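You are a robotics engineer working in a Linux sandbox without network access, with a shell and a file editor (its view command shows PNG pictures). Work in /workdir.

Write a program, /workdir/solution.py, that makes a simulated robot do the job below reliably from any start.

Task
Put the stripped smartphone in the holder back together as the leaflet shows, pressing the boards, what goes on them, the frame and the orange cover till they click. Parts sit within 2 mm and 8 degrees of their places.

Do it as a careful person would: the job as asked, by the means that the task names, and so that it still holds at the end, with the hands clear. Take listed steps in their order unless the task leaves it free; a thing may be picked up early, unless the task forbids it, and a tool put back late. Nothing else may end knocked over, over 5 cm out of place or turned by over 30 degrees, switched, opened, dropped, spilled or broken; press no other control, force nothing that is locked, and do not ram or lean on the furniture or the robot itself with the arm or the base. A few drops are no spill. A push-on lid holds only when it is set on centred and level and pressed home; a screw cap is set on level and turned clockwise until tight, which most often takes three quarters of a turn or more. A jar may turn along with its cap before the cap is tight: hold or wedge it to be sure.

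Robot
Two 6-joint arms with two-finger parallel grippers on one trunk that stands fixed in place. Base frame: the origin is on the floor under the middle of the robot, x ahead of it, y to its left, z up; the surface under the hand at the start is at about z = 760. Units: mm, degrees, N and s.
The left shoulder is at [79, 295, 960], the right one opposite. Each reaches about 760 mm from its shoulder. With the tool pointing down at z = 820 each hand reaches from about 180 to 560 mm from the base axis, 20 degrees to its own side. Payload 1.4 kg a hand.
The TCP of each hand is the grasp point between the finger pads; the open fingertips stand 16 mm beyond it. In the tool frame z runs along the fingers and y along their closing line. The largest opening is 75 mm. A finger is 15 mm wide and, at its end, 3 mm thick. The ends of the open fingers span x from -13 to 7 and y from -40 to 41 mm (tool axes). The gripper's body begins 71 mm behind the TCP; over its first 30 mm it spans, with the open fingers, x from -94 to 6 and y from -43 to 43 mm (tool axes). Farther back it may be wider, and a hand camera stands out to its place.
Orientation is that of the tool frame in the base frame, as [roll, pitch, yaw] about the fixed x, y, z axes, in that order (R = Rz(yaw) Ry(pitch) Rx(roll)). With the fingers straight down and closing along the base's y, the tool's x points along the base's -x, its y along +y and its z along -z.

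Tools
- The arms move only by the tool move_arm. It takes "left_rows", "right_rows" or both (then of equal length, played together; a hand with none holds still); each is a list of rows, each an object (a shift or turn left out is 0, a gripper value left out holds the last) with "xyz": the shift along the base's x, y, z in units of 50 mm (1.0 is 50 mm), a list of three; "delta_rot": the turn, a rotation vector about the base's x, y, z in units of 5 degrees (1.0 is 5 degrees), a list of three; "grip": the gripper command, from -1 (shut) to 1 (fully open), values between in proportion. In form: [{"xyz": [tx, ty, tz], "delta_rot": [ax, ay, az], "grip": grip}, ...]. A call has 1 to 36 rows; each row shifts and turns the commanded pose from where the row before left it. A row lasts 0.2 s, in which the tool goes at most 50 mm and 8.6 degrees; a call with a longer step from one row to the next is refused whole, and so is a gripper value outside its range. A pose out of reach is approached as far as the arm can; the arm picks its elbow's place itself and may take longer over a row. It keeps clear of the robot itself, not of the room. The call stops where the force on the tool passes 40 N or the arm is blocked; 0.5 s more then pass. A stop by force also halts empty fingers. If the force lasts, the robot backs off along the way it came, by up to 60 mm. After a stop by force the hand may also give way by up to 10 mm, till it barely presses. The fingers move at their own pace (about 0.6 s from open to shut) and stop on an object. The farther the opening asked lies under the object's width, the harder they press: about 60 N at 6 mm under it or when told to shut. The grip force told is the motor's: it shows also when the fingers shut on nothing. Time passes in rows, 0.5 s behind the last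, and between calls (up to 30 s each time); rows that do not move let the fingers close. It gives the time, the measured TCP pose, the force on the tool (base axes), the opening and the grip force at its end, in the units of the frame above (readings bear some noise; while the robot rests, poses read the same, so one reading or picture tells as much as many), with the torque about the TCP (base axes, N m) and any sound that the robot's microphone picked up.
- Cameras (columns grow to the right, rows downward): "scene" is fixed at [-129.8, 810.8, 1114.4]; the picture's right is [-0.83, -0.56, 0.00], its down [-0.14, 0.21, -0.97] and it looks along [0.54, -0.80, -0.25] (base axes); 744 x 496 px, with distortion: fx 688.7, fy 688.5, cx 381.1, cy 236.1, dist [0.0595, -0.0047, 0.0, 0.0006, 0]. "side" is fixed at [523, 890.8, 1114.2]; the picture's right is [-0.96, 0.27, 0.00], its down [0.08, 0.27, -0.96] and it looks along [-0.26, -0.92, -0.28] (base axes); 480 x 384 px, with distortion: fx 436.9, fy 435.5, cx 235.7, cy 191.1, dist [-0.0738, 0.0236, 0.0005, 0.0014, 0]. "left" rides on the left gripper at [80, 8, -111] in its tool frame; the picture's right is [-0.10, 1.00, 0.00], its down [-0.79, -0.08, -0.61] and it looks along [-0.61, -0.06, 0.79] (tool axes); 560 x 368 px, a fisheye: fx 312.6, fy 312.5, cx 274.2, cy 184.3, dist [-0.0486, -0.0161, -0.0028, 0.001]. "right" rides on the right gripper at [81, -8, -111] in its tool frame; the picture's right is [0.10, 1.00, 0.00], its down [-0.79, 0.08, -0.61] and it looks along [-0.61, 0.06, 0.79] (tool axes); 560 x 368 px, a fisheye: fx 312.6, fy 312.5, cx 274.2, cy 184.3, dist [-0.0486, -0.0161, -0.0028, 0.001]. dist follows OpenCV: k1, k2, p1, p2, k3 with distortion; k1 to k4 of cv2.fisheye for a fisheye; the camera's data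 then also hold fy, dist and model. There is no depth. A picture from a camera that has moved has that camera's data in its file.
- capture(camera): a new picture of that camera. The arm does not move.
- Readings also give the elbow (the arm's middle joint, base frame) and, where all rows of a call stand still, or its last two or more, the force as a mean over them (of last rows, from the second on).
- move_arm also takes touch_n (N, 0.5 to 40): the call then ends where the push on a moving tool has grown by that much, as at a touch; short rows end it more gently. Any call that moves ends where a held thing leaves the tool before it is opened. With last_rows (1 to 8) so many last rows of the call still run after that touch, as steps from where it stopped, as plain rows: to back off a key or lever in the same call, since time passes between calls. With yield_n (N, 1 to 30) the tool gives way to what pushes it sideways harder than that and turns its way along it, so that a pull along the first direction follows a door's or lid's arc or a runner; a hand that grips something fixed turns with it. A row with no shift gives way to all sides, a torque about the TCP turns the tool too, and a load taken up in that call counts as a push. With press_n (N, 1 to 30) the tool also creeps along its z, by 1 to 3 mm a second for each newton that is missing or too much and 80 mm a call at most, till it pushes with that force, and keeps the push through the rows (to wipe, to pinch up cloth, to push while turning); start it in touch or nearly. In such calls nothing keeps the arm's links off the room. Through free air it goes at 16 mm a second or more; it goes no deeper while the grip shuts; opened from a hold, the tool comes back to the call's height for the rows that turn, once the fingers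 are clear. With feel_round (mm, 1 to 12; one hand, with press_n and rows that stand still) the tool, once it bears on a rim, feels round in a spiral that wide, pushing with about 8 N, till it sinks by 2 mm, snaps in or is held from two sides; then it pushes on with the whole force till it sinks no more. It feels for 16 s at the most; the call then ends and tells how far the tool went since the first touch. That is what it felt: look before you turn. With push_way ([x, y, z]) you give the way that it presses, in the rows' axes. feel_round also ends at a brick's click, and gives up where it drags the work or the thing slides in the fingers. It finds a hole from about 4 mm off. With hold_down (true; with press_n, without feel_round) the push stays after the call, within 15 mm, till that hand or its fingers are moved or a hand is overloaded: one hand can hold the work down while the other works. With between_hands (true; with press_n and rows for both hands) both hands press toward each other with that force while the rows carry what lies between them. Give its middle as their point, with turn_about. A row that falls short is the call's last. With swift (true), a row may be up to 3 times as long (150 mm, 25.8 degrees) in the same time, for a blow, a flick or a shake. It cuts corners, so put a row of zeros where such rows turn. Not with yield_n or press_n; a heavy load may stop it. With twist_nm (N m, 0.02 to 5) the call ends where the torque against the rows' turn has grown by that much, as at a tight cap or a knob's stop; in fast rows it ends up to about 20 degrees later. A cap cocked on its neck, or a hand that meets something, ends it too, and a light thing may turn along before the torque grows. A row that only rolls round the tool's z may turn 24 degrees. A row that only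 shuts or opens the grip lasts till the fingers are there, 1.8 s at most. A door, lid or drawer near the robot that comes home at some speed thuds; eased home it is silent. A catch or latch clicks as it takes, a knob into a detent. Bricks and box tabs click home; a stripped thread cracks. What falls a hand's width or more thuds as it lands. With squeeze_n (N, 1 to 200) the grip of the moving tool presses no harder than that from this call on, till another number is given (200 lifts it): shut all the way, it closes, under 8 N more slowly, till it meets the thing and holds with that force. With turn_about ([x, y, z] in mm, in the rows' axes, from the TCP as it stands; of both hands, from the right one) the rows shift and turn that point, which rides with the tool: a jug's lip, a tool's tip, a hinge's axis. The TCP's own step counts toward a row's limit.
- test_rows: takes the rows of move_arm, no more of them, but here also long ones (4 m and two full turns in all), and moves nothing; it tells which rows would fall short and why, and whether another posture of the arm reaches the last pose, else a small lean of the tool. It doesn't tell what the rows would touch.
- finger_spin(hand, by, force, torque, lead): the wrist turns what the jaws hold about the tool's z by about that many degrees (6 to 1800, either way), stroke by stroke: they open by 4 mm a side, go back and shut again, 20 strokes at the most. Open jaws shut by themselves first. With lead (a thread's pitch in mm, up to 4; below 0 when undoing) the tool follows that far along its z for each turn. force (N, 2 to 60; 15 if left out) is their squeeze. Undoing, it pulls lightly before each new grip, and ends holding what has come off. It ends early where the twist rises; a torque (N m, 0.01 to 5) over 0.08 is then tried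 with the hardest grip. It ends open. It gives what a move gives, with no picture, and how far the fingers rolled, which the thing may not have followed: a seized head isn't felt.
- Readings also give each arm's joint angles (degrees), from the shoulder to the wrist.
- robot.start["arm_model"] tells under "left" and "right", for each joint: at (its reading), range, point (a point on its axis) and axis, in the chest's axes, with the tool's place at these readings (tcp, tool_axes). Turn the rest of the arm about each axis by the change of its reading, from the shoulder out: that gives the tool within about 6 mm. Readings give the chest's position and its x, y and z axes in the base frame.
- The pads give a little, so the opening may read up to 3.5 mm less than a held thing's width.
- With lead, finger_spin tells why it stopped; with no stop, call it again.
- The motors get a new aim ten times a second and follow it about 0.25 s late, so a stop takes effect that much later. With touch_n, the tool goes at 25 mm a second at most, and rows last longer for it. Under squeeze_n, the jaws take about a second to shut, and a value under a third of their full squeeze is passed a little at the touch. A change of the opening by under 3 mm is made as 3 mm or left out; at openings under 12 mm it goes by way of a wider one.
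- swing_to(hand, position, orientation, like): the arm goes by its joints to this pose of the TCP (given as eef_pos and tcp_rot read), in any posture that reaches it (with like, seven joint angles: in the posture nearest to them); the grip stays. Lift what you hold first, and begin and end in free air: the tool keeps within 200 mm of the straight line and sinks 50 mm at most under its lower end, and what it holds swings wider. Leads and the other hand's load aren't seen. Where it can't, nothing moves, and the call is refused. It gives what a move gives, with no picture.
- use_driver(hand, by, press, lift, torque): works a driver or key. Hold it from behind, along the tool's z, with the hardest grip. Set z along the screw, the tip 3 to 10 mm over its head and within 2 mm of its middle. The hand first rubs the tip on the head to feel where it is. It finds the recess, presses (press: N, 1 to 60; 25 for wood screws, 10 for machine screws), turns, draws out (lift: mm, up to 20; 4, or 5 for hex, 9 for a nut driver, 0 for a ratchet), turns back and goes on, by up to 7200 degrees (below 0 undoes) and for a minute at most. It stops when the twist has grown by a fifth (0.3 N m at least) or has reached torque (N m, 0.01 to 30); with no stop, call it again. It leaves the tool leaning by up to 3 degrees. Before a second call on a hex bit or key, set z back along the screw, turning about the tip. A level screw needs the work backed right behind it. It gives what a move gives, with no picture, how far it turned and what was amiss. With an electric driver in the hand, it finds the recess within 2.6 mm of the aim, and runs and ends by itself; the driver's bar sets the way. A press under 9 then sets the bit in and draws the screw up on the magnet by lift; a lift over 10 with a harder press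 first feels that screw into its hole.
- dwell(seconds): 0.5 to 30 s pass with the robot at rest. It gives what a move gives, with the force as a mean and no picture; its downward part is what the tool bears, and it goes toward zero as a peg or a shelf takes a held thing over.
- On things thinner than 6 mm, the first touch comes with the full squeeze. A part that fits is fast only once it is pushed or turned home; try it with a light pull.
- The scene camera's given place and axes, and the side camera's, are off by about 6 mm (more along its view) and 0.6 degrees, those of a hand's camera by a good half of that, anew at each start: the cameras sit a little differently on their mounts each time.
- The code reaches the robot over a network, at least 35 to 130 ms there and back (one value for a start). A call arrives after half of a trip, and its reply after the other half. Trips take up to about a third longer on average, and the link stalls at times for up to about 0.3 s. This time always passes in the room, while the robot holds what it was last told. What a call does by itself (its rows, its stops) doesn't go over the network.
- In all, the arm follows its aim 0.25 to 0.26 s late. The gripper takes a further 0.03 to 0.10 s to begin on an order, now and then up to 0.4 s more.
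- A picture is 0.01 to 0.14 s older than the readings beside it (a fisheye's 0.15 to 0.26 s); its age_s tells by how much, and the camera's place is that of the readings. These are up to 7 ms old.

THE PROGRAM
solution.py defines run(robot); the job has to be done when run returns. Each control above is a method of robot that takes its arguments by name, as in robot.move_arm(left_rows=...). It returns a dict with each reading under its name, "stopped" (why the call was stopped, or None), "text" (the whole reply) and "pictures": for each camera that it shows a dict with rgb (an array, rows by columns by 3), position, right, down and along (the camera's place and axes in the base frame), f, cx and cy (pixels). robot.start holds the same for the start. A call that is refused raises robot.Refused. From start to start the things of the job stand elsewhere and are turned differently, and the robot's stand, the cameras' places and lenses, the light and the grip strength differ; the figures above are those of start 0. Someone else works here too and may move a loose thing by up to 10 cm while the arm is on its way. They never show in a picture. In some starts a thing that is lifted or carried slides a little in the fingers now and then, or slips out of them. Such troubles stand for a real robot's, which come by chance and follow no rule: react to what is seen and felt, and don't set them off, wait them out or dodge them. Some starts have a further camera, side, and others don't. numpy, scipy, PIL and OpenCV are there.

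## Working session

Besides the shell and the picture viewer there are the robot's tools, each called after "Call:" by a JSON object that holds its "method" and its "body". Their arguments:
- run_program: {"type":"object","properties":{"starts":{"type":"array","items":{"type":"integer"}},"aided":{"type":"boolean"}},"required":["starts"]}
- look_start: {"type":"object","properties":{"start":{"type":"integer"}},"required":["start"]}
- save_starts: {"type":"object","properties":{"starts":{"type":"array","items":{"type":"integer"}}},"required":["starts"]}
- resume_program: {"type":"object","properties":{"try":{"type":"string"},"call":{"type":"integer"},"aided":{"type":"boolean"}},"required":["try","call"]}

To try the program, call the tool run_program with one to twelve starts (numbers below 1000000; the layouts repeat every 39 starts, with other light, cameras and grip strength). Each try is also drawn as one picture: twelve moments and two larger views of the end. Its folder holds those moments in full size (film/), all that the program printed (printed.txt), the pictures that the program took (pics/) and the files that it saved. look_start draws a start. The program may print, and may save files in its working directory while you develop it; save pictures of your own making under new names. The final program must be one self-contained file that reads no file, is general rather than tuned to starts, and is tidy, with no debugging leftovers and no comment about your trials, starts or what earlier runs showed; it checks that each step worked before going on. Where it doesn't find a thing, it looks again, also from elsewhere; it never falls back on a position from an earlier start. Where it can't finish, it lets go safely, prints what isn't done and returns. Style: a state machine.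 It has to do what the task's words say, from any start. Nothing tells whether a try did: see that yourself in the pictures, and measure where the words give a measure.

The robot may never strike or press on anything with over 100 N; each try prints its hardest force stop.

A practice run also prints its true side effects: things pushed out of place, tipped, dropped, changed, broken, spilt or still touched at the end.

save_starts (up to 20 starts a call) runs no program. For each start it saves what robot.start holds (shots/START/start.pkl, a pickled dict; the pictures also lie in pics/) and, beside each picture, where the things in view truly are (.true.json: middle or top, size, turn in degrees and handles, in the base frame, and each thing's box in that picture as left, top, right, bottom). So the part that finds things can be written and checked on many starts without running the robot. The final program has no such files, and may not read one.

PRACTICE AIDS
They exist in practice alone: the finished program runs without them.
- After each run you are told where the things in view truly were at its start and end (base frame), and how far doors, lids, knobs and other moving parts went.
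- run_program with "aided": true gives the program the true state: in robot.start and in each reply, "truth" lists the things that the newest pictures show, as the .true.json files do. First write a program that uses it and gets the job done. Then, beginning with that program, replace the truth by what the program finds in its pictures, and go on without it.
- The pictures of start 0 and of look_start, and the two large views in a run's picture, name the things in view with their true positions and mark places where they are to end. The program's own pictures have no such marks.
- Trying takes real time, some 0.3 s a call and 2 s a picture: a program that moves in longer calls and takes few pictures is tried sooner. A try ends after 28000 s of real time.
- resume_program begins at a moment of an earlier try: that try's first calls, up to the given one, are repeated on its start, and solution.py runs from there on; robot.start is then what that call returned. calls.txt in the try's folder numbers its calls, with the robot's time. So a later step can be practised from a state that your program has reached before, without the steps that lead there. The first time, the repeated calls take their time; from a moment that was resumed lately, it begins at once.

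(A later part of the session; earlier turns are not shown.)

```bash
cd /workdir/dev; cat src/35_find.py
```

```text
# ---------------------------------------------------------------- finding parts

def over_mat(points):
    """How far points lie within the mat's outline (negative outside)."""
    x, y = points[..., 0], points[..., 1]
    return np.minimum(np.minimum(x - MAT[0], MAT[1] - x), np.minimum(y - MAT[2], MAT[3] - y))


def over_holder(point, margin=0.0):
    return bool(np.all(np.abs(point[:2]) < np.array(HOLDER[:2]) + margin))


class Drawing:
    """How a part at a pose looks from a place; project gives the pixels of points."""

    def __init__(self, part, placed, eye, project, margin):
        pixels = project(apply(placed, part.points))
        self.corner = np.floor(pixels.min(0)).astype(int) - margin
        self.size = np.ceil(pixels.max(0)).astype(int) + margin + 1 - self.corner
        self.fine = 3 if self.size.max() < 80 else 1
        pixels = np.rint(16 * ((pixels - self.corner + 0.5) * self.fine - 0.5)).astype(np.int32)
        self.faces = np.zeros(self.size[::-1] * self.fine, np.uint8)      # the face at each spot, counted from one
        sights = apply(inverse(placed), eye) - part.points[part.starts[:-1]]
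        for face in np.flatnonzero((sights * part.normals).sum(1) > 0):
            cv2.fillPoly(self.faces, [pixels[part.starts[face]:part.starts[face + 1]]],
                         int(face) + 1 if part.paints[face] else 0, shift=4)

    def painted(self, values, blur):
        """The picture of a row of values for each face, blurred like a camera's."""
        image = np.vstack([0 * values[0], values]).astype(np.float32)[self.faces]
        return cv2.GaussianBlur(cv2.resize(image, self.size, interpolation=cv2.INTER_AREA), (0, 0), blur)


class Backdrop(enum.Enum):
    """What a part is seen against."""
    BENCH, PHONE, ANYTHING = range(3)


def compare(view, seen, part, placed, shifts, backdrop=Backdrop.BENCH):
    """The evidence in a view for a part at a pose moved by each of these shifts, and how much of it is seen.

    It is the mean log odds of its pixels against their showing the backdrop; without one, their mean likeness.
    On the bench, pixels close round it that don't look like the bench speak against it.
    """
    middle, on_bench = apply(placed, part.middle), backdrop is Backdrop.BENCH
    centre = view.pixels(middle + np.pad(shifts, ((1, 0), (0, 3 - shifts.shape[1]))))
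    scale = view.focal[0] / np.linalg.norm(middle - view.eye)
    drawing = Drawing(part, placed, view.eye, view.pixels, round(3 * scale) + 2)
    columns, rows = (start + np.arange(size) for start, size in zip(drawing.corner, drawing.size))
    bare, plain = view.bare if on_bench else (np.full_like(view.shades, 0.7), None)
    ground, ceiling, mat = (layer.take(rows, 0, mode="clip").take(columns, 1, mode="clip") for layer in (bare, view.ceiling, view.mat))
    lit = np.clip((part.normals @ placed[2, :3] - 0.15) / 0.7, 0, 1)[:, None]
    shine = part.looks[:, 3:]
    aside = 0.19 - 0.12 * shine + (0.13 + 0.14 * shine) * cv2.mean(ground)[:3]      # the light on upright faces
    doubt = lit * (0.13 + 0.12 * shine) + (1 - lit) * 0.35 + 0.6 * lit * (1 - lit)
    image = drawing.painted(np.hstack([part.looks[:, :3] * (lit + (1 - lit) * aside), 0 * lit + 1, doubt]), 0.9)
    if over_mat(apply(placed, part.corners)).max() < 1 and over_mat(middle + unit(view.eye - middle)) > over_mat(middle):
        image *= ~mat[..., None]      # it lies behind the mat's edge
    share = image[..., 3:4]
    expected = tint(np.minimum(image[..., :3] + (1 - share) * ground, ceiling))
    slope = cv2.magnitude(*(cv2.Sobel(expected, -1, *way, ksize=1) for way in ((1, 0), (0, 1))))
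    spread = cv2.magnitude((image[..., 4:] + 0.15 * (1 - share)) * np.float32([1, 0.2, 0.14]), 0.3 * slope)
    stride = 1 + int(math.sqrt(share.sum() / 250))
    chosen = (rows[:, None] % stride == 0) & (columns % stride == 0)
    inner = chosen & (share[..., 0] > (0.4 if on_bench else 0.8))
    offsets = np.rint(centre[1:] - centre[0]).astype(int)

    def spots(where):
        v, u = np.nonzero(where)
        return np.ravel_multi_index((rows[v] + offsets[:, 1:], columns[u] + offsets[:, :1]), seen.shape, "clip")

    at = spots(inner)
    change, spread = view.tints.reshape(-1, 3).take(at, 0) - expected[inner], spread[inner]
    shown, count, clutter = seen.take(at), max(inner.sum(), 1), 0
    if backdrop is Backdrop.PHONE:      # the hand shades the phone, and the phone shines
        spread = spread * np.float32([1.5, 1, 1])
        like = 0.45 * np.log(0.1 + likeness(change, spread) / spread.prod(1) / (150 + view.usual.take(at)))
    elif on_bench:
        like = 0.45 * np.log(0.1 + likeness(change, spread) / spread.prod(1) / (150 + 3000 * plain.take(at)))
        outside = cv2.distanceTransform(np.uint8(share < 0.3), cv2.DIST_L2, 3)
        about = spots(chosen & (outside > 1.5) & (outside < 1.5 + 2.5 * scale))
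        clutter = (1.0 if part.small else 0.4) * (seen.take(about) * np.maximum(1 - 3 * plain.take(about), 0)).sum(1)
    else:
        like = likeness(change, spread)
    return ((shown * like).sum(1) - clutter) / count, shown.sum(1) / count


class Chart:
    """The whole bench from straight above, pieced together from many views."""

    CELL, ORIGIN, HEIGHT = 2.0, np.array([-226.0, -380.0]), 4.0

    def __init__(self, sights):
        x, y = np.arange(self.ORIGIN[0], 104, self.CELL), np.arange(self.ORIGIN[1], -self.ORIGIN[1], self.CELL)
        grid = np.stack(np.broadcast_arrays(x[:, None], y[None], self.HEIGHT), -1)
        total, mixed = 1e-9, 0.0
        for view, seen in sights:
            pixels = view.pixels(grid)
            layers = view.colours(pixels, np.dstack([view.tints, view.ceiling, 1 - view.bare[1]]).astype(np.float32))
            weight = view.colours(pixels, np.float32(seen)) * (200 / np.linalg.norm(grid - view.eye, axis=2)[..., None]) ** 6
            total, mixed = total + weight, mixed + weight * layers
        self.seen = total[..., 0] > 0.002
        mixed = np.float32(mixed / total)
        self.tints, self.ceiling, self.strange = mixed[..., :3], mixed[..., 3:6], mixed[..., 6] * self.seen

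    def peaks(self, scores, least, apart, count):
        """The cells with the highest scores."""
        scores, cells = scores.copy(), []
        while len(cells) < count and scores.max() > least:
            cells.append(np.unravel_index(scores.argmax(), scores.shape))
            cv2.circle(scores, tuple(map(int, cells[-1][::-1])), round(apart / self.CELL), -1.0, -1)
        return cells

    def specks(self, count):
        """Where something small may lie."""
        smooth = cv2.GaussianBlur(self.strange, (0, 0), 4 / self.CELL)
        xx, xy, yy = (cv2.Sobel(smooth, -1, *order, ksize=3) for order in ((2, 0), (1, 1), (0, 2)))
        roundness = -(xx + yy) / 2 - 0.8 * np.hypot((xx - yy) / 2, xy)
        return [self.ORIGIN + self.CELL * np.array(cell) for cell in self.peaks(roundness, 0.035, 9, count)]

    def likely_lies(self, part):
        """Where a large part may lie, and at which bearings."""
        paints, scores = {paint for paint in part.paints if paint}, []
        likes = [likeness(self.tints - tint(np.minimum(paint.rgb, self.ceiling)), (0.3, 0.06, 0.045)) for paint in paints]
        layers = [np.float32(self.seen * (2 * like + self.strange - 1.5)) for like in likes] + [-0.5 * self.strange]
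        bearings = np.arange(0, 360 / part.symmetry, 12)
        for bearing in bearings:
            drawing = Drawing(part, turn("z", bearing), 1e5 * UP, lambda points: points[:, 1::-1] / self.CELL, 4)
            masks = [drawing.painted(np.equal(part.paints, paint)[:, None], 0.3) for paint in paints]
            outside = cv2.distanceTransform(np.uint8(sum(masks) < 0.3), cv2.DIST_L2, 3)
            score = sum(cv2.filter2D(layer, -1, mask, anchor=(-drawing.corner).tolist(), borderType=cv2.BORDER_CONSTANT)
                        for layer, mask in zip(layers, masks + [np.float32((outside > 1.5) & (outside < 3.5))]))
            scores.append(score / np.sum(masks))
        return [(self.ORIGIN + self.CELL * np.array(cell), bearings[np.argmax(scores, 0)[cell]])
                for cell in self.peaks(np.max(scores, 0), -0.3, 0.7 * part.radius, 3)]


def levels_at(part, place, reach):
    """The heights of what may bear a part near a place; None stands for leaning on the mat's edge."""
    depth = over_mat(np.asarray(place))
    return ([0.0] * int(depth > -reach) + [TABLE_Z] * int(depth < reach - min(part.half))
            + [None] * int(-part.radius - reach < depth < reach) + [STAND_Z] * int(part.on_stand and depth > 0))


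def resting(part, facing, place, level):
    """The pose of a part with this rotation whose middle is over a place."""
    rotation, corners = facing[:3, :3], part.corners - part.middle
    if level is None:
        beyond = np.array([MAT[0] - place[0], place[0] - MAT[1], MAT[2] - place[1], place[1] - MAT[3]])
        outward = np.array([[-1, 0, 0], [1, 0, 0], [0, -1, 0], [0, 1, 0]])[beyond.argmax()]
        extent, thickness, tilt = (corners @ rotation.T @ outward).max(), (corners @ rotation[2]).max(), 0.0
        for _ in range(4):
            tilt = min(50 * DEG, math.atan2(-TABLE_Z, beyond.max() + extent * math.cos(tilt) - thickness * math.sin(tilt)))
        rotation, level = spin(np.cross(UP, outward), tilt) @ rotation, TABLE_Z
    return shift(place[0], place[1], level - (corners @ rotation[2]).min()) @ pose(rotation) @ shift(*-part.middle)


@dataclass
class Find:
    score: float
    pose: np.ndarray
    level: float


def sights_of(views, hidden):
    """Each view with the pixels in which it shows the bench, and not one of these things."""
    return [(view, view.free & view.bench & ~view.behind(hidden)) for view in views]


def best_sights(sights, part, place, count=3):
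    ring = np.array([[place[0] + x, place[1] + y, 3.0] for x, y in itertools.product(np.linspace(-0.6, 0.6, 3) * part.radius, repeat=2)])
    merits = [view.shows(view.pixels(ring), seen).mean() * (200 / np.linalg.norm(view.eye - ring[4])) ** 2 for view, seen in sights]
    return [sights[i] for i in np.argsort(merits)[::-1][:count] if merits[i] > 0.25 * max(merits) > 0]


def search(sights, part, around, reach, bearings, swing, facing, level, hopeless=-math.inf):
    """The best pose of a part within reach of a place and within a swing of these bearings, and the evidence for it."""
    step = np.clip(min(part.half) / 3, 1.4, 4)
    spread = step * np.arange(-(reach // step), reach // step + 1)
    shifts = np.stack(np.meshgrid(spread, spread), -1).reshape(-1, 2)
    fine = np.stack(np.meshgrid(*[np.linspace(-1, 1, 5)] * 2), -1).reshape(-1, 2)
    around = np.array(around[:2], float)
    for some, slack in ((1 + 2 * part.long, 0.4), (2, 0.2), (4, 0)):
        poses = [resting(part, turn("z", bearing) @ facing, around, level) for bearing in bearings]
        scores, shares = np.array([np.sum([compare(*sight, part, placed, shifts) for sight in sights[:some]], axis=0)
                                   for placed in poses]).swapaxes(0, 1)
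        scores /= np.maximum(shares, 0.8)
        bonus = 0.1 * part.on_stand * np.cos(part.symmetry * DEG * np.array([[heading(placed)] for placed in poses]))
        scores += bonus
        i, j = np.unravel_index(scores.argmax(), scores.shape)
        around += shifts[j]
        found = Find(scores[i, j], shift(*shifts[j]) @ poses[i], level)
        if found.score < hopeless - slack:
            break
        bearings, shifts = bearings[i] + swing * np.array([-0.67, 0, 0.67]), step * fine
        step, swing = step / 2.5, swing / 3
    if len(sights) > 1 and found.score > hopeless - 0.25:      # each view may be a little off
        shifts = 1.8 * fine
        scores, shares = np.array([compare(*sight, part, found.pose, shifts) for sight in sights[:4]]).swapaxes(0, 1)
        best = np.arange(len(scores)), (scores - 0.025 * (shifts ** 2).sum(1)).argmax(1)
        found.score = (scores - 0.025 * (shifts ** 2).sum(1))[best].sum() / max(shares[best].sum(), 0.8) + bonus[i, 0]
    depth = over_mat(around)
    if level == 0 and depth < -1.5 or level is None and depth > 2.5 or level == TABLE_Z and depth > 2 - min(*part.half, part.height / 2):
        found.score -= 0.3      # it couldn't lie so
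    return found


def search_lies(sights, part, place, bearing, least, prejudice):
    """The best way for a part to lie near a place; the plain ways are preferred, upright by so much."""
    best, reach, odd = Find(least, None, None), 5 if part.small else 10, prejudice < math.inf
    for facing, level in itertools.product(part.facings(odd), levels_at(part, place, reach) if sights else []):
        span = 360 / part.symmetry if abs(facing[2, 2]) > 0.5 else 360
        bearings, swing = (np.arange(0, span, 30), 15) if part.speck(odd) else (bearing + np.array([-6, 0, 6]), 3)
        find = search(sights, part, place, reach, bearings, swing, facing, level, best.score)
        find.score -= (prejudice if facing[2, 2] < 0.5 else 0) + min(0.08, prejudice) * (level is None)
        find.score -= min(0.2, 2 * prejudice) * (part.on_stand and level != STAND_Z)
        if DEBUG > 1: print("     ", part.name, place, facing[2, :3], level, round(find.score, 2))  # dev
        best = max(best, find, key=lambda f: f.score)
    return best


def silhouette(part, placed):
    """A part's corners, with a margin."""
    return apply(placed, part.corners + np.sign(part.corners - part.middle) * [1, 1, 0.4] * (1.2 + part.radius / 30))


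def on_stand(part, placed):
    return part.on_stand and bool(abs(placed[2, 3] - STAND_Z) < 1)


SURVEY_ROUNDS = ((0.6, False, math.inf), (0.45, True, math.inf), (-0.4, True, 0.15))


def take_stock(views, parts, hidden, shunned, rounds, near=None):
    """Finds these parts in the views, anywhere or near a place; shunned are (part, place) pairs that have proved wrong.

    Each round has the least score that counts, whether small parts are sought, and the prejudice for upright ones.
    """
    found, hidden = {}, list(hidden)
    for least, small, prejudice in rounds:
        missing = [part for part in parts if part not in found and (small or not part.small)]
        if not missing:
            continue
        sights, offers = sights_of(views, hidden), []
        chart = Chart(sights)
        specks = [(place, 0) for place in chart.specks(len(missing) + 7)]
        for part in missing:
            speck = part.speck(prejudice < math.inf)
            lies = specks * int(speck) + ([] if part.small else chart.likely_lies(part))
            if near is not None:
                lies = [lie for lie in lies if np.linalg.norm(lie[0] - near) < 15] or [(near, 0)] * int(speck)
            for place, bearing in lies:
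                find = search_lies(best_sights(sights, part, place), part, place, bearing, least, prejudice)
                find.score -= 0.3 * sum(other is part and np.linalg.norm(place - at) < 10 for other, at in shunned)
                if DEBUG and find.pose is not None: print(prejudice, part.name, place, round(find.score, 2), find.level, find.pose[2, :3])  # dev
                offers += [(find, part)] * int(find.score > least)
        for find, part in sorted(offers, key=lambda offer: -offer[0].score):
            plumb = apply(find.pose, part.middle) + np.outer(np.arange(-9, 10), UP)
            if part not in found and all(gap_to(plumb, [(other.pose, p.blocks)]) > 1 for p, other in found.items()):
                found[part] = find
                hidden += [silhouette(part, find.pose)] + [apply(find.pose, part.stand_corners)] * on_stand(part, find.pose)
    return found


DEBUG, DUMP = False, []  # dev


def fit_part(views, part, start, information, reaches=(3, 2, 1.5), expected=None):
    sights = [(view, part.edges_from(apply(inverse(start), view.eye))) for view in views]
    return fit_edges(sights, start, information, reaches, expected)


def lying(placed, rise, tilt):
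    """Information matrix of a part that lies on something, with its height and tilt known so well."""
    to_outer = np.kron(np.eye(2), placed[:3, :3])
    return to_outer.T @ certainty((2, 2, rise), (tilt, tilt, 8)) @ to_outer


def lies_flat(placed):
    return np.abs(placed[2, :3]).max() > math.cos(1.5 * DEG)


def lies_plainly(part, placed):
    """Upright and, if it is small, clear of the mat's edge."""
    return placed[2, 2] > math.cos(1.5 * DEG) and (not part.small or over_mat(placed[:3, 3]) > 6)


def fit_lying(views, part, start):
    """The pose of a part on the bench, from a rough one."""
    if not lies_flat(start):
        return fit_part(views, part, start, lying(start, 1.2, 8 if part.small else 3), (4, 3, 2, 1.5)).pose
    flat = fit_part(views, part, start, lying(start, 0.03, 0.05))
    free = flat if part.small else fit_part(views, part, flat.pose, lying(start, 2, 3), (6, 4, 2.5, 1.5))
    return free.pose if free.matched > 1.15 * flat.matched + 5 else flat.pose


def resemblance(views, part, placed):
    """From 0 to 1: how well the pictures' colours match those of a part at a pose."""
    like, seen = np.sum([compare(view, view.free, part, placed, np.zeros((1, 2)), Backdrop.ANYTHING) for view in views], axis=0)[:, 0]
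    return like / (seen + 1e-6)


def best_fit(views, part, expected, information, nudges):
    """The best of several edge fits, begun at these shifts from where a part is expected."""
    fits = [fit_part(views, part, expected @ shift(*nudge), information, (2.5, 1.5, 1.5), expected) for nudge in nudges]
    for fit in fits:
        fit.resemblance = resemblance(views, part, fit.pose)
    return max(fits, key=lambda f: (f.share + 0.1) * (f.resemblance + 0.1) * (1 - 0.01 * apart(expected, f.pose)[0] ** 2))


def blur(view, point):
    """How much less surely a view tells a point's x and y than a steep one does."""
    sight = unit(view.eye - point)
    return 1 + max(0.0, 0.7 / sight[2] - 1) * np.abs(unit(sight[:2]))


def evidence_on_phone(views, part, placed, shifts=np.zeros((1, 3))):
    backdrop = Backdrop.ANYTHING if part.shell else Backdrop.PHONE      # a shell hides the phone
    scores, shares = np.sum([compare(view, view.free, part, placed, shifts, backdrop) for view in views], axis=0)
    return scores / np.maximum(shares, 0.8) - 0.55 * part.shell


def find_on_phone(views, part, expected, reach=9.0):
    """A part that lies as expected on the phone, or within reach of there and a little higher; gives its pose and a score."""
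    step, swing = np.clip(min(part.half) / 3, 1.3, 3), min(15, 120 / part.radius)
    spread = step * np.arange(-(reach // step), reach // step + 1)
    shifts = np.array(list(itertools.product(spread, spread, (0, 1.2, 2.4, 4))))
    bearings = [bearing for bearing in swing * np.arange(-3, 4) if -180 < bearing * part.symmetry <= 180]
    poses = [expected @ turn("z", bearing) for bearing in bearings]
    scores = np.array([evidence_on_phone(views, part, placed, shifts) for placed in poses])
    starts = [expected]
    for _ in range(3):
        i, j = np.unravel_index(scores.argmax(), scores.shape)
        starts.append(shift(*shifts[j]) @ poses[i])
        scores[max(i - 1, 0):i + 2, np.linalg.norm(shifts - shifts[j], axis=1) < 1.5 * step] = -math.inf
    fits = [fit_part(views, part, start, certainty(1.5, min(8, 100 / part.radius)), (3, 2, 1.5, 1.5)) for start in starts]
    fits.append(fit_part(views, part, expected, certainty((0.3, 0.3, 0.05), (0.1, 0.1, min(2, 15 / part.radius))), (2, 1.5, 1.5)))
    scores = np.array([evidence_on_phone(views, part, fit.pose)[0] + fit.share for fit in fits])
    favoured = scores[-1] + (0.22 if part.small else 0.08) * (not part.clicks) > scores.max()      # a free fit always matches a little better
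    log("  fits", scores, tw(inverse(expected) @ fits[scores.argmax()].pose))  # dev
    return fits[-1 if favoured else scores.argmax()].pose, scores.max()
```

```bash
cd /workdir/dev; cat src/40_arm.py
```

```text
# ---------------------------------------------------------------- an arm

class Trouble(Exception):
    """A step that didn't go as planned."""


class Dropped(Trouble):
    """The part has left the fingers."""


class Blocked(Trouble):
    """The hand has met something, or takes its own firm push for that; it has eased off."""


def gently(start, end, degrees):
    """Postures up to the end, so many degrees apart at most: the wrist trails fast joints, and the hand swings out."""
    return list(np.linspace(start, end, 1 + math.ceil(np.abs(end - start).max() / (degrees * DEG) + 1e-9))[1:])


class Chain:
    """An arm's joints as its motors reckon them, in the base frame."""

    def __init__(self, start, name):
        model = start["arm_model"][name]
        chest = pose(np.array(start["chest axes"]).T, start["chest position"])
        self.used = [i for i, (low, high) in enumerate(model["range"]) if high > low]
        self.zero = np.array(model["at"])[self.used] * DEG
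        self.limits = np.array(model["range"])[self.used].T * DEG
        self.points = apply(chest, model["point"])[self.used]
        self.axes = unit(np.array(model["axis"]) @ chest[:3, :3].T)[self.used]
        self.tool = chest @ pose(np.array(model["tool_axes"]).T, model["tcp"])
        self.tool[:3, :3] = Rotation.from_matrix(self.tool[:3, :3]).as_matrix()

    def forward(self, q):
        """The tool's pose and its Jacobian."""
        rotation, place, axes, points = np.eye(3), np.zeros(3), [], []
        for axis, point, angle in zip(self.axes, self.points, q - self.zero):
            axes.append(rotation @ axis)
            points.append(rotation @ point + place)
            rotation = rotation @ spin(axis, angle)
            place = points[-1] - rotation @ point
        tool = pose(rotation, place) @ self.tool
        a, r = np.array(axes).T, (tool[:3, 3] - np.array(points)).T
        return tool, np.array([a[1] * r[2] - a[2] * r[1], a[2] * r[0] - a[0] * r[2], a[0] * r[1] - a[1] * r[0], *a])

    def guess(self, goal):
        """Rough joint angles for a pose; None where the arm is too short for it."""
        upper, fore = np.linalg.norm(np.diff(self.points[1:4], axis=0), axis=1)
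        shoulder = self.points[1] - self.points[0]
        x, y, z = apply(goal, WRIST) - self.points[0]
        bearing = math.atan2(y, x)
        pitch = math.atan2(goal[0, 2] * math.cos(bearing) + goal[1, 2] * math.sin(bearing), -goal[2, 2])
        out = math.hypot(x, y) - math.hypot(*shoulder[:2]) - WRIST_LINK * math.sin(pitch)
        up = z - shoulder[2] + WRIST_LINK * math.cos(pitch)
        span = math.hypot(out, up)
        if span > upper + fore + 2:
            return None
        bend = max(0.25, 2 * math.acos(min(1.0, span / (upper + fore))))
        raised = math.atan2(out, up) - bend / 2
        roll = (math.atan2(-goal[0, 1], goal[1, 1]) - bearing + math.pi) % (2 * math.pi) - math.pi
        return np.array([bearing * self.axes[0, 2], raised, bend + 0.25, math.pi - pitch - raised - bend - 0.25,
                         math.pi / 2, roll * self.axes[5, 2]])

    def solve(self, goal, q, margin=0.0):
        """Joint angles for a pose, sought from q on; None where it is out of reach."""
        weights, last = np.array([1, 1, 1, 200, 200, 200.0]), math.inf
        for count in range(60):
            tool, jacobian = self.forward(q)
            miss = miss_between(tool, goal) * weights
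            size = np.linalg.norm(miss)
            if size < 0.01:
                return q
            if count > 8 and size > 0.97 * last:
                break
            a, last = jacobian * weights[:, None], size
            change = np.linalg.solve(a.T @ a + np.eye(6) * (0.1 + 5 * size), a.T @ miss)
            q = np.clip(q + change * min(1, 0.5 / np.abs(change).max()), self.limits[0] + margin, self.limits[1] - margin)
        return None


class Arm:
    """One arm with its hand and camera. Poses are those of the true hand, in the mat frame.

    A Kalman filter learns from each picture of the bench how the true hand differs from the
    readings: the base's pose, joint offsets, sag, the tool's seat and the joints' passing play.
    """

    BASE, OFFSET, SAG, SEAT, PLAY = slice(0, 6), slice(6, 12), slice(12, 15), slice(15, 21), slice(21, 27)
    PLAY_SPREAD = np.array([0.16, 0.1, 0.12, 0.24, 0.2, 0.2]) * DEG
    FRICTION = np.array([0.34, 0.97, 0.58, 0.29, 0.4, 0.53]) * DEG      # by how much a joint trails its aim
    LEAST = np.array([0.03, 0.04, 0.08, 0.08, 0.08, 0.2]) * DEG     # smaller steps aren't worth a kick
    STIFFNESS = np.array([80, 80, 80, 10, 10, 10.0]) * 1000     # N mm a radian
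    FLEX = 0.07     # the share of a load by which the links bend
    MOST_LAG = 118.0        # the robot takes an aim that stays farther off for a blocked arm

    def __init__(self, robot, name, sounds):
        self.robot, self.name, self.sounds = robot, name, sounds
        self.side = 1 if name == "left" else -1
        self.chain = Chain(robot.start, name)
        self.gripped = None     # the opening at which the fingers hold a part
        self.clicked = False
        self.read(robot.start)
        self.aim = self.q.copy()
        self.mount = inverse(self.reading) @ View(robot.start["pictures"][name]).camera
        self.base = np.eye(4)
        self.state = np.zeros(27)
        self.state[[4, 7]] = -0.8 * DEG, 0.65 * DEG
        self.spread = np.diag(np.concatenate([
            [20, 30, 5, 0.5 * DEG, 0.5 * DEG, 3 * DEG], np.array([1, 1, 1.5, 2.5, 2.5, 2.5]) * DEG,
            np.full(3, 0.7 * DEG), [0.5, 0.5, 0.5, 0.25 * DEG, 0.25 * DEG, 0.25 * DEG], self.PLAY_SPREAD]) ** 2)
        self.seen_at = self.q.copy()
        self.stickiness = np.ones(6)
        self.load = np.zeros(6)     # the part of the aim that makes the hand press
        self.rest = self.chain.solve(hand_pose((270, 340 * self.side, 1000), 10 * self.side), self.q)

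    # -- where the hand is

    def read(self, reply):
        self.reply = reply
        angles = Rotation.from_euler("xyz", reply[self.name + "_tcp_rot"], degrees=True)
        self.reading = pose(angles.as_matrix(), reply[self.name + "_eef_pos"])
        joints = np.array(reply[self.name + "_joint angles"])[self.chain.used] * DEG
        tool, jacobian = self.chain.forward(joints)
        weights = np.repeat([1 / 0.04, 1 / (0.035 * DEG)], 3)
        slopes = jacobian * weights[:, None]
        self.q = joints + np.linalg.solve(slopes.T @ slopes + np.eye(6) / (0.05 * DEG) ** 2,
                                          slopes.T @ (weights * miss_between(tool, self.reading)))
        self.force = np.array(reply.get(self.name + "_mean force", reply[self.name + "_force"]))
        self.opening, self.squeeze = reply[self.name + "_width"], reply[self.name + "_grasp_force"]
        heard = str(reply.get("heard"))
        self.sounds.update(snap=heard.count("snap"), pop=heard.count("pop"))
        if "snap" in heard or "pop" in heard:
            self.clicked = heard.rfind("snap") > heard.rfind("pop")

    def slack(self, q, state):
        """True joint angles less the read ones."""
        slack = state[self.OFFSET] + state[self.PLAY]
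        slack[1:4] += state[self.SAG] * [math.sin(q[1]) + math.sin(q[1] + q[2]) - 1.5,
                                        math.sin(q[1] + q[2]) - 0.8, math.cos(q[1] + q[2] + q[3]) + 0.9]
        return slack

    def hand_at(self, q, state=None):
        state = self.state if state is None else state
        tool = self.chain.forward(q + self.slack(q, state))[0]
        return from_twist(state[self.BASE]) @ self.base @ tool @ from_twist(state[self.SEAT])

    @property
    def hand(self):
        return self.hand_at(self.q)

    @property
    def kick(self):
        """A passing push of the aim that overcomes friction, which grows with the shoulder's load."""
        return (self.FRICTION + [0, 0.52 * DEG * abs(math.sin(self.q[1])), 0, 0, 0, 0]) * self.stickiness

    @property
    def shoulder(self):
        return apply(self.base, self.chain.points[0])

    def joints_for(self, hand, near=None, margin=2.0):
        """The readings at which the true hand has this pose, or None."""
        tool = inverse(from_twist(self.state[self.BASE]) @ self.base) @ hand @ inverse(from_twist(self.state[self.SEAT]))
        guess = self.chain.guess(tool)
        q = None if guess is None else self.chain.solve(tool, guess if near is None else near, -4 * DEG)
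        if q is None:
            return None
        q = q - self.slack(q, self.state)
        low, high = self.chain.limits
        return q if np.all(q > low + margin * DEG) and np.all(q < high - margin * DEG) else None

    def capture(self):
        """A picture from the hand's camera, with the readings that belong to it."""
        view = View(self.robot.capture(camera=self.name)["pictures"][self.name])
        view.q, view.opening = self.q, self.opening
        return view

    def inside(self, view):
        """A view as one of the hand's own frame, for looking at what the fingers hold."""
        view = copy.copy(view)
        view.camera = self.mount
        view.hide_hand(self.mount, 1)
        return view

    def locate(self, view, edges, cargo=()):
        """Finds the bench in a picture, learns from it, and gives the view its true camera pose."""
        if self.load.any():     # a hand that presses is bent, and teaches nothing
            known = self.state.copy(), self.spread.copy(), self.seen_at, self.load
            self.load = np.zeros(6)
            self.spread[self.PLAY, self.PLAY] += np.diag((2 * self.PLAY_SPREAD) ** 2)
            self.locate(view, edges, cargo)
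            self.state, self.spread, self.seen_at, self.load = known
            return view
        kept = np.ones(27)
        kept[self.PLAY] = 0.9 * np.exp(-np.abs(view.q - self.seen_at) / (1.5 * DEG))
        self.state, self.spread, self.seen_at = self.state * kept, self.spread * np.outer(kept, kept), view.q
        self.spread[self.PLAY, self.PLAY] += np.diag((1 - kept[self.PLAY] ** 2) * self.PLAY_SPREAD ** 2)
        hand = self.hand_at(view.q)
        view.camera = hand @ self.mount
        view.hide_hand(self.mount, 3, cargo)
        slopes = np.array([to_twist(hand @ inverse(self.hand_at(view.q, self.state + nudge))) / 1e-4
                           for nudge in 1e-4 * np.eye(27)]).T
        information = np.linalg.inv(slopes @ self.spread @ slopes.T)
        fit = fit_edges([(view, edges)], np.eye(4), information, (6, 4, 2.5, 1.5))
        if fit.share < 0.5 or np.trace(np.linalg.inv(information)[:3, :3]) > 10 ** 2:
            tries = [fit_edges([(view, edges)], guess, information, (10, 7, 4, 2.5, 1.5), np.eye(4))
                     for guess in find_bench(view)]
            fit = max([fit] + tries, key=lambda f: f.matched)
        view.fit = fit      # dev
        if fit.matched > 40 and fit.share > 0.3:
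            gain = self.spread @ slopes.T @ information
            self.state = self.state + gain @ to_twist(fit.pose)
            self.spread = self.spread - gain @ (np.linalg.inv(information) - np.linalg.inv(fit.information)) @ gain.T
            self.spread = (self.spread + self.spread.T) / 2
            view.camera = inverse(fit.pose) @ view.camera
            left = inverse(self.hand_at(view.q)) @ view.camera @ inverse(self.mount)
            self.state[self.SEAT] = to_twist(from_twist(self.state[self.SEAT]) @ left)
        view.hand = view.camera @ inverse(self.mount)
        return view

    def find_mount(self, views):
        """Learns from the fingers' outlines how the camera truly sits on the hand."""
        for view in views:
            view.camera = np.eye(4)
        sights = [(view, moved(finger_edges(view.opening), inverse(self.mount))) for view in views]
        tries = [fit_edges(sights, shift(x, y), certainty((2, 2, 4), 0.2), (8, 5, 3, 2, 1.5), np.eye(4))
                 for x in (-3, 0, 3) for y in (-3, 0, 3)]
        fit = max(tries, key=lambda f: f.matched)
        self.mount = self.mount @ inverse(fit.pose)
        return fit

    # -- room

    def clearance(self, hand, opening=FULL_OPENING):
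        """How far the hand's body keeps from the bench, the leaflet and the robot's stand."""
        hull = apply(hand, HAND_HULL)
        near_holder = np.all(np.abs(hull[:, :2]) < np.array(HOLDER[:2]) + 30, axis=1)
        gaps = [(hull[:, 2] - np.where(near_holder, 32, 11)).min()]
        hull = np.vstack([hull, apply(hand, finger_corners(opening, 1)), apply(hand, finger_corners(opening, -1))])
        aside = np.maximum(LEAFLET_SPAN[0] - hull[:, 1], hull[:, 1] - LEAFLET_SPAN[1]) - 25
        gaps.append(np.maximum((hull - LEAFLET_FOOT) @ LEAFLET_NORMAL, aside).min())
        return min(*gaps, self.from_stand(hull))

    def from_stand(self, points):
        """How far points keep from the robot's stand and shoulders."""
        points = apply(inverse(self.base), points)
        return min(np.maximum(points[:, 0] - STAND_FRONT, points[:, 2] - STAND_TOP).min() - 10,
                   np.linalg.norm(np.abs(points[:, :2]) - np.abs(self.chain.points[0, :2]), axis=1).min() - PILLAR)

    def reach(self, hand, opening=FULL_OPENING, near=None):
        """Joint angles for a pose that leaves the hand room, or None."""
        return self.joints_for(hand, near) if self.clearance(hand, opening) > 3 else None

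    def above(self, q):
        """Postures that lead from this one up to the travelling height."""
        hand, postures = self.hand_at(q), []
        inward = unit((self.shoulder - hand[:3, 3]) * [1, 1, 0])
        while hand[2, 3] < TRAVEL_Z - 1:
            rise = min(TRAVEL_Z - hand[2, 3], 25.0)
            for draw in (0, 0.3, 0.7, 1.5):
                higher = shift(*(rise * (UP + draw * inward))) @ hand
                found = self.joints_for(higher, postures[-1] if postures else q, 0.5)
                if found is not None and found[2] > min(q[2], 14 * DEG) - DEG:
                    break
            else:
                break
            hand = higher
            postures += gently(postures[-1] if postures else q, found, 3)
        return postures

    def passable(self, start, end):
        ends = [self.hand_at(start), self.hand_at(end)]
        hands = [self.hand_at(start + (end - start) * part) for part in np.linspace(0, 1, 14)[1:-1]]
        return (min(map(self.clearance, hands)) > min(15, *(self.clearance(hand) - 3 for hand in ends))
                and min(hand[2, 3] for hand in hands) > min(TRAVEL_Z, *(hand[2, 3] for hand in ends)) - 8)

    def route(self, end):
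        """Postures that lead to a goal over everything on the bench."""
        out, back = [self.aim] + self.above(self.aim), [end] + self.above(end)
        ways = [[]]
        for part in (0.3, 0.6, 1.0):
            ways.append([q + part * (self.rest - q) * [0, 1, 1, 1, 1, 0] for q in (out[-1], back[-1])])
        for way in ways:
            stops = [out[-1]] + way + [back[-1]]
            if all(self.passable(a, b) for a, b in zip(stops, stops[1:])):
                break
        return out[1:] + way + back[::-1]

    # -- moving

    def rows(self, path):
        tools = [self.chain.forward(q)[0] for q in [self.aim, *path]]
        return [{"xyz": ((b[:3, 3] - a[:3, 3]) / 50).tolist(),
                 "delta_rot": (to_vector(b[:3, :3] @ a[:3, :3].T) / (5 * DEG)).tolist()}
                for a, b in zip(tools, tools[1:])]

    def play(self, path, opening=None, **options):
        """Sends joint angles as rows."""
        rows = self.rows(path)
        if opening is not None:
            rows[0]["grip"] = float(np.clip(2 * opening / FULL_OPENING - 1, -1, 1))
        for chunk in np.array_split(rows, math.ceil(len(rows) / 36)):
            self.read(self.robot.move_arm(**{self.name + "_rows": list(chunk)}, **options))
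            if self.reply["stopped"]:
                self.aim, self.load = self.q.copy(), np.zeros(6)
            if self.gripped and (self.opening < self.gripped - 2.5 or self.squeeze < 8 or "left the tool" in str(self.reply["stopped"])):
                self.aim, self.gripped = self.q.copy(), None
                raise Dropped("the part slipped out of the fingers")
            if self.reply["stopped"]:
                return False
        self.aim = np.array(path[-1])
        return True

    def ramp(self, stops, speed=35.0, start=None):
        """Joint angles from the aim through these postures, in steps that a row can make."""
        path = []
        for start, end in zip([self.aim if start is None else start] + stops, stops):
            knots = [self.chain.forward(start + (end - start) * part)[0] for part in np.linspace(0, 1, 7)]
            steps = np.array([apart(a, b) for a, b in zip(knots, knots[1:])])
            count = max(1, math.ceil(6.3 * (steps / (speed, min(7.5, speed))).max()))
            path += [start + (end - start) * i / count for i in range(1, count + 1)]
        return path

    def travel(self, end, opening=None):
        """Goes to a posture through free air."""
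        if end is None:
            raise Trouble(f"the {self.name} arm doesn't reach that far")
        self.stickiness = np.ones(6)
        for _ in range(3):
            path = self.ramp(self.route(end))
            way = np.sign(end - ([self.aim] + path)[max(len(path) - 3, 0)])
            went = self.play(path + [end + 0.9 * way * self.kick, end], opening)
            if went and np.all(np.array(apart(self.hand, self.hand_at(end))) < (14, 3)):
                return
            self.aim = self.q.copy()
        raise Trouble(f"the {self.name} arm can't get to its goal")

    def slopes(self, point, q):
        """How a point of the hand moves, and the hand turns, with each joint."""
        jacobian = np.kron(np.eye(2), self.base[:3, :3]) @ self.chain.forward(q + self.slack(q, self.state))[1]
        jacobian[:3] += np.cross(jacobian[3:].T, self.hand_at(q)[:3, :3] @ point).T
        return jacobian

    def step(self, stops, speed=12.0, opening=None, first=()):
        """Moves through these postures, with a kick that frees the joints from friction."""
        end = stops[-1]
        change = end - ([self.q] + stops)[-2]
        way = np.sign(change) * (np.abs(change) > self.LEAST)
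        path = self.ramp([*first, *(q + way * self.kick for q in self.ramp(stops, speed, self.q))])
        if not self.play(path + [end, end], opening):
            raise Blocked(f"the {self.name} hand met something")

    def line(self, goal, point=TIP):
        """Postures that carry a point of the hand straight to where it is in a pose, a row apart."""
        start, stops = self.hand @ shift(*point), [self.q]
        miss = miss_between(start, goal @ shift(*point))
        count = math.ceil(max(np.linalg.norm(miss[:3]) / 12, np.linalg.norm(miss[3:]) / (3 * DEG), 0.1))
        for part in np.arange(1, count + 1) / count:
            there = pose(from_vector(part * miss[3:]) @ start[:3, :3], start[:3, 3] + part * miss[:3])
            q = self.joints_for(there @ shift(*-point), stops[-1], 1.0)
            if q is None:
                raise Trouble(f"the {self.name} arm doesn't reach that far")
            stops += gently(stops[-1], q, 1.5)
        return stops[1:]

    def glide(self, goal, point=TIP, speed=12.0, opening=None):
        self.aim = self.q.copy()
        self.step(self.line(goal, point), speed, opening)

    def servo(self, goal, mm, degrees=1.0, point=TIP, tries=10):
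        """Brings a point of the hand to where it is in a pose near by; tells whether it got within the tolerance."""
        tolerance = np.concatenate([np.broadcast_to(mm, 3), np.broadcast_to(degrees, 3) * DEG])
        weights = tolerance[:3].min() / tolerance
        for count in range(tries + 1):
            miss = miss_between(self.hand @ shift(*point), goal @ shift(*point))
            self.aim = self.q.copy()
            self.count = count      # dev
            if np.abs(miss / tolerance).max() < 1 + max(count - tries / 2, 0) / tries:
                return True
            if count == tries:
                return False
            if np.linalg.norm(miss[:3]) > 5 or np.linalg.norm(miss[3:]) > 2.5 * DEG:
                self.glide(shift(z=np.clip(-0.25 * miss[2], 0, 5)) @ goal, point)       # long steps scatter
                continue
            slopes = self.slopes(point, self.q) * weights[:, None]
            reluctance = np.diag(np.array([0.2, 0.3, 1, 0.6, 1, 0.8]) * (1 if count else 0.3) / DEG) ** 2
            change = np.linalg.solve(slopes.T @ slopes + reluctance, slopes.T @ (weights * miss))
            before = self.q
            self.step([self.aim + change * (0.7 if count else 0.9)])
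            made, asked = (self.q - before) * np.sign(change), np.abs(change) > 1.5 * self.LEAST
            self.stickiness *= np.where(asked & (made < 0.2 * np.abs(change)), 1.08, 1)
            self.stickiness *= np.where(asked & (made > 1.5 * np.abs(change) + self.LEAST), 0.9, 1)
            self.stickiness = np.clip(self.stickiness, 0.7, 1.4)

    def land(self, drop, early, point=TIP):
        """Goes straight down onto what lies this far below, or up to so much higher, and stays lightly on it."""
        self.aim, start = self.q.copy(), apply(self.hand, point)[2]
        self.step(self.line(shift(z=-drop - 3.5) @ self.hand, point), 3.0)
        for _ in range(3):
            if start - apply(self.hand, point)[2] < drop - early:       # friction has held the arm up
                self.play([self.aim + self.line(shift(z=-2) @ self.hand, point)[-1] - self.q] * 2)
        self.load = self.aim - self.q

    def bear(self, forces, point=TIP, stops=None):
        """Presses with these forces in turn at a point of the hand, which meanwhile passes through postures."""
        anchor, path = self.aim - self.load - self.q, []
        for force, q in zip(forces, stops or [self.q] * len(forces)):
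            slopes = self.slopes(point, q)
            self.load = slopes[:3].T @ force / self.STIFFNESS
            # a stretched arm digs in, or lifts off, where its shoulder lags behind a sideways move
            dive = abs(slopes[2, 1]) * np.linalg.solve(slopes, [*force[:2], 0, 0, 0, 0])[1]
            self.load[1] += self.kick[1] * np.interp(dive, (-7.8, -3, 2, 9.5), (-0.8, 0, 0, 1.4))
            path.append(anchor + q + self.load)
        lag = np.linalg.norm(slopes[:3] @ self.load)
        if lag > self.MOST_LAG:
            self.load *= self.MOST_LAG / lag
            path += [path[-1], path[-1], anchor + q + self.load]
        if not self.play(self.ramp(path) + path[-1:]):
            raise Blocked(f"the {self.name} hand met something")

    def ease(self):
        """Stops pressing, all but enough to keep the hand from springing up."""
        goal = self.q + np.clip(self.load, -self.kick, self.kick) * [0, 0.6, 0.6, 0, 0, 0] - self.FLEX * self.load
        self.load = np.zeros(6)
        self.play(self.ramp([goal + 0.25 * (self.aim - goal), goal], 7) + [goal])

    def lift(self, rise):
        """Stops pressing and rises, straight or, where the arm is too short for that, towards the shoulder."""
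        self.load = np.zeros(6)
        inward = unit((self.shoulder - self.hand[:3, 3]) * [1, 1, 0])
        goals = [shift(*(rise * (UP + draw * inward))) @ self.hand for draw in (0, 0.3, 0.8)]
        goal = next((goal for goal in goals if self.joints_for(goal, self.q, 1.0) is not None), goals[0])
        with contextlib.suppress(Blocked):
            self.step(self.line(goal), 8, None, self.ramp([self.q]) + [self.q])
        for _ in range(2):
            if self.hand[2, 3] < goal[2, 3] - 0.4 * rise:
                log("  lift short", goal[2, 3] - self.hand[2, 3], rise)  # dev
                self.glide(shift(z=goal[2, 3] - self.hand[2, 3]) @ self.hand, speed=5)

    def grip(self, opening, squeeze):
        self.gripped = None
        self.play([self.aim] * (2 + min(5, int(abs(opening - self.opening) / 3))), opening, squeeze_n=squeeze)

    def park(self):
        if np.abs(self.q - self.rest).max() > 3 * DEG:
            self.travel(self.rest)
```

```bash
cd /workdir/dev; sed -n 272,290p src/70_job.py; cat ed.py; grep -n -B12 -A3 " level " /workdir/runs/035_start264/log.txt | cut -c1-200 | sed -n 60,130p
```

```text
        hidden, least = self.others([part, *rivals]), max(-0.05 - 0.03 * self.setbacks[part], -0.2) + 0.3 * (not part.tumbles)
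        found = take_stock(views, [part, *rivals], hidden, [], [(least, True, 0.04)], point[:2])
        if part not in found or found[part].score < 0.2:
            found |= take_stock(views, [part], self.others([part]), [], [(0.4, True, 0.04)])
        for other, find in found.items():
            log(f"  examined {other.name} {find.score:.2f} {find.level}", tw(find.pose))  # dev
            if other is part or find.score > 0.2:
                bench.note(other, fit_lying(views, other, find.pose))
                self.doubtful.add(other)
        if part not in found:
            self.shunned.append((part, point[:2]))
            log("  not here", point)  # dev
            return self.setback(State.NEXT)
        for view in views: view.part = bench.poses[part]  # dev
        if np.linalg.norm(apply(bench.poses[part], part.middle) - point) > 25:
            return self.setback(State.EXAMINE)
        self.doubtful.discard(part)
        self.examined = part, found[part].score
        return State.PLAN
def sub(f,a,b):
    import glob
    f=glob.glob(f'/workdir/dev/src/{f}*')[0];s=open(f).read();assert s.count(a)==1,(f,s.count(a),a);open(f,'w').write(s.replace(a,b))
def cut(f,a,b,new=''):
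    """replace from marker a up to (not including) marker b"""
    import glob
    f=glob.glob(f'/workdir/dev/src/{f}*')[0];s=open(f).read();assert s.count(a)==1,(f,s.count(a),a);i=s.index(a);j=s.index(b,i+1) if b else len(s);open(f,'w').write(s[:i]+new+s[j:])
112-  dragged 0 [-2.34 -1.73 -0.21  0.95  2.21  3.07  4.05]
113-  dragged 1 [-0.49  0.07  1.21  2.3   4.54]
114-  (bench share 0.4 159.24 call 205 )
115-  cornered [-1.  1.] [0.23 0.3  0.75] yaw 0.5
116:  level [-4.47  4.29  1.31 -0.33  0.85 -0.12]
117-  (bench share 0.43 171.2 call 212 )
118-  held share 0.58 like 0.44 [ 0.03  0.03 -0.03 -0.01  0.08 -0.  ]
119-  (bench share 0.4 157.16 call 218 )
120-  landed 4 [-0.95 -0.18  3.71] -> [-0.4  -0.05  1.37] yaw -0.9
121-  dragged 1 [1.8]
122-  slid 0 [1.07 1.27 1.58 1.82 7.47] [7.47 6.3 ]
123-  (bench share 0.38 153.59 call 230 )
124-  held share 0.55 like 0.44 [ 0.05 -0.19  0.14  0.16  2.33  0.02]
125-  (bench share 0.38 151.32 call 235 )
126-  landed 3 [-1.04  0.27  3.68] -> [2.15 1.42 0.48] yaw 0.7
127-  dragged 0 [-2.37 -1.47 -0.36  0.28  1.28  1.91  2.02  3.3 ]
128-  dragged 1 [1.21]
129-  (bench share 0.4 157.36 call 247 )
130-  cornered [-1.  1.] [-1.71  0.06  0.32] yaw 0.7
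131-  (bench share 0.45 173.87 call 250 )
132:  level [ 1.82  0.18  0.36 -0.91 -0.26 -0.17]
133-  opened 8.55 0.0 [ 0.4 -0.1 -0. ] {'snap': 0, 'pop': 0}
134-== CHECK vibration motor t 389.1 cpu 60
135-  fits [ 0.13  0.14  0.15 -0.18  0.03] [ 1.28 -0.07  0.03 -4.11 -4.47 15.  ]
--
177-  shut -1.2 out 3.28 2.7
178-== INSERT charging board t 481.6 cpu 71
179-  q [ 30.39  63.2   48.62  32.22 108.19  21.48]
180-  (bench share 0.44 166.01 call 312 )
181-  held share 0.50 like 0.34 [ 0.74 -0.02 -0.36 -0.12 -0.75  0.02]
182-  (bench share 0.44 173.76 call 315 )
183-  landed 1 [-1.43  0.5   3.96] -> [0.51 1.68 2.38] yaw 0.4
184-  dragged 0 [0.7  1.11 1.24 2.   2.42 3.27]
185-  dragged 1 [0.68 1.46 2.21]
186-  (bench share 0.4 156.71 call 327 )
187-  cornered [-1.  1.] [-1.01 -0.27  0.13] yaw 0.2
188-  (bench share 0.43 168.32 call 330 )
189:  level [ 0.5  -0.5   0.69 -1.06  0.   -0.03]
190-  pressed [-1.3  1.1 11.7] True [-2.93 -1.81 -7.14]
191-  opened 9.6 0.0 [ 0.01 -1.59  0.57] {'snap': 1, 'pop': 0}
192-== CHECK charging board t 522.6 cpu 75
--
201-  near share 0.49 like 0.60 [ 1.28 -0.23  0.    0.01 -0.   -0.39]
202-  at grasp 8 [ 1.38  0.23 -1.07 -0.2   0.16 -0.41] [ 9.18 51.66 75.2  22.4  94.5   4.34]
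203-  (bench share 0.33 115.89 call 351 )
204-  held share 0.40 like 0.29 [-0.    0.2   0.68  0.43 -1.29  0.34]
205-  shut -1.2 out 3.5 3.4
206-== INSERT logic board t 546.5 cpu 78
207-  q [ 20.95  52.03  66.86  30.65 100.02  14.74]
208-  held share 0.45 like 0.43 [ 0.12 -0.01  0.02  0.52  0.08  0.21]
209-  landed 5 [-0.5  -0.45  3.55] -> [-0.43  0.    0.25] yaw 0.1
210-  dragged 0 [-4.12 -4.1  -0.64 -0.35 -0.2   0.33  0.76  0.86]
211-  dragged 1 [-0.33  0.63  3.98]
212-  cornered [1. 1.] [ 0.2   0.07 -1.72] yaw 0.7
213:  level [ 0.75 -0.08  0.27 -0.73 -0.09 -0.14]
214-  pressed [-0.2 -0.2 13. ] False [-4.45 -1.75 -5.6 ]
215-  pressed [-3.5  2.6  4. ] False [-0.02 -2.   -1.67]
216-  lift short 5.75 7.1
217-  lift short 4.46 7.1
218-  held share 0.39 like 0.44 [-0.03 -0.04  0.21  0.25 -0.4  -0.21]
219-  landed 0 [-0.53 -0.31  4.74] -> [-0.64 -0.32  0.78] yaw -0.0
220-  dragged 1 [0.07 0.5  0.9  1.83 4.98]
221-  dragged 0 [1.14 1.77]
222-  cornered [-1.  1.] [-0.09  0.08 -0.19] yaw 0.3
223:  level [-0.16  0.    0.41 -1.01 -0.57  0.14]
224-  pressed [ 2.1 -0.4 13.9] False [-5.24 -1.85 -5.81]
225-  pressed [-2.7  0.9  4.8] False [-0.46 -2.37 -1.61]
226-  opened 8.9 0.1 [-1.99  0.38 -1.14] {'snap': 1, 'pop': 0}
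```

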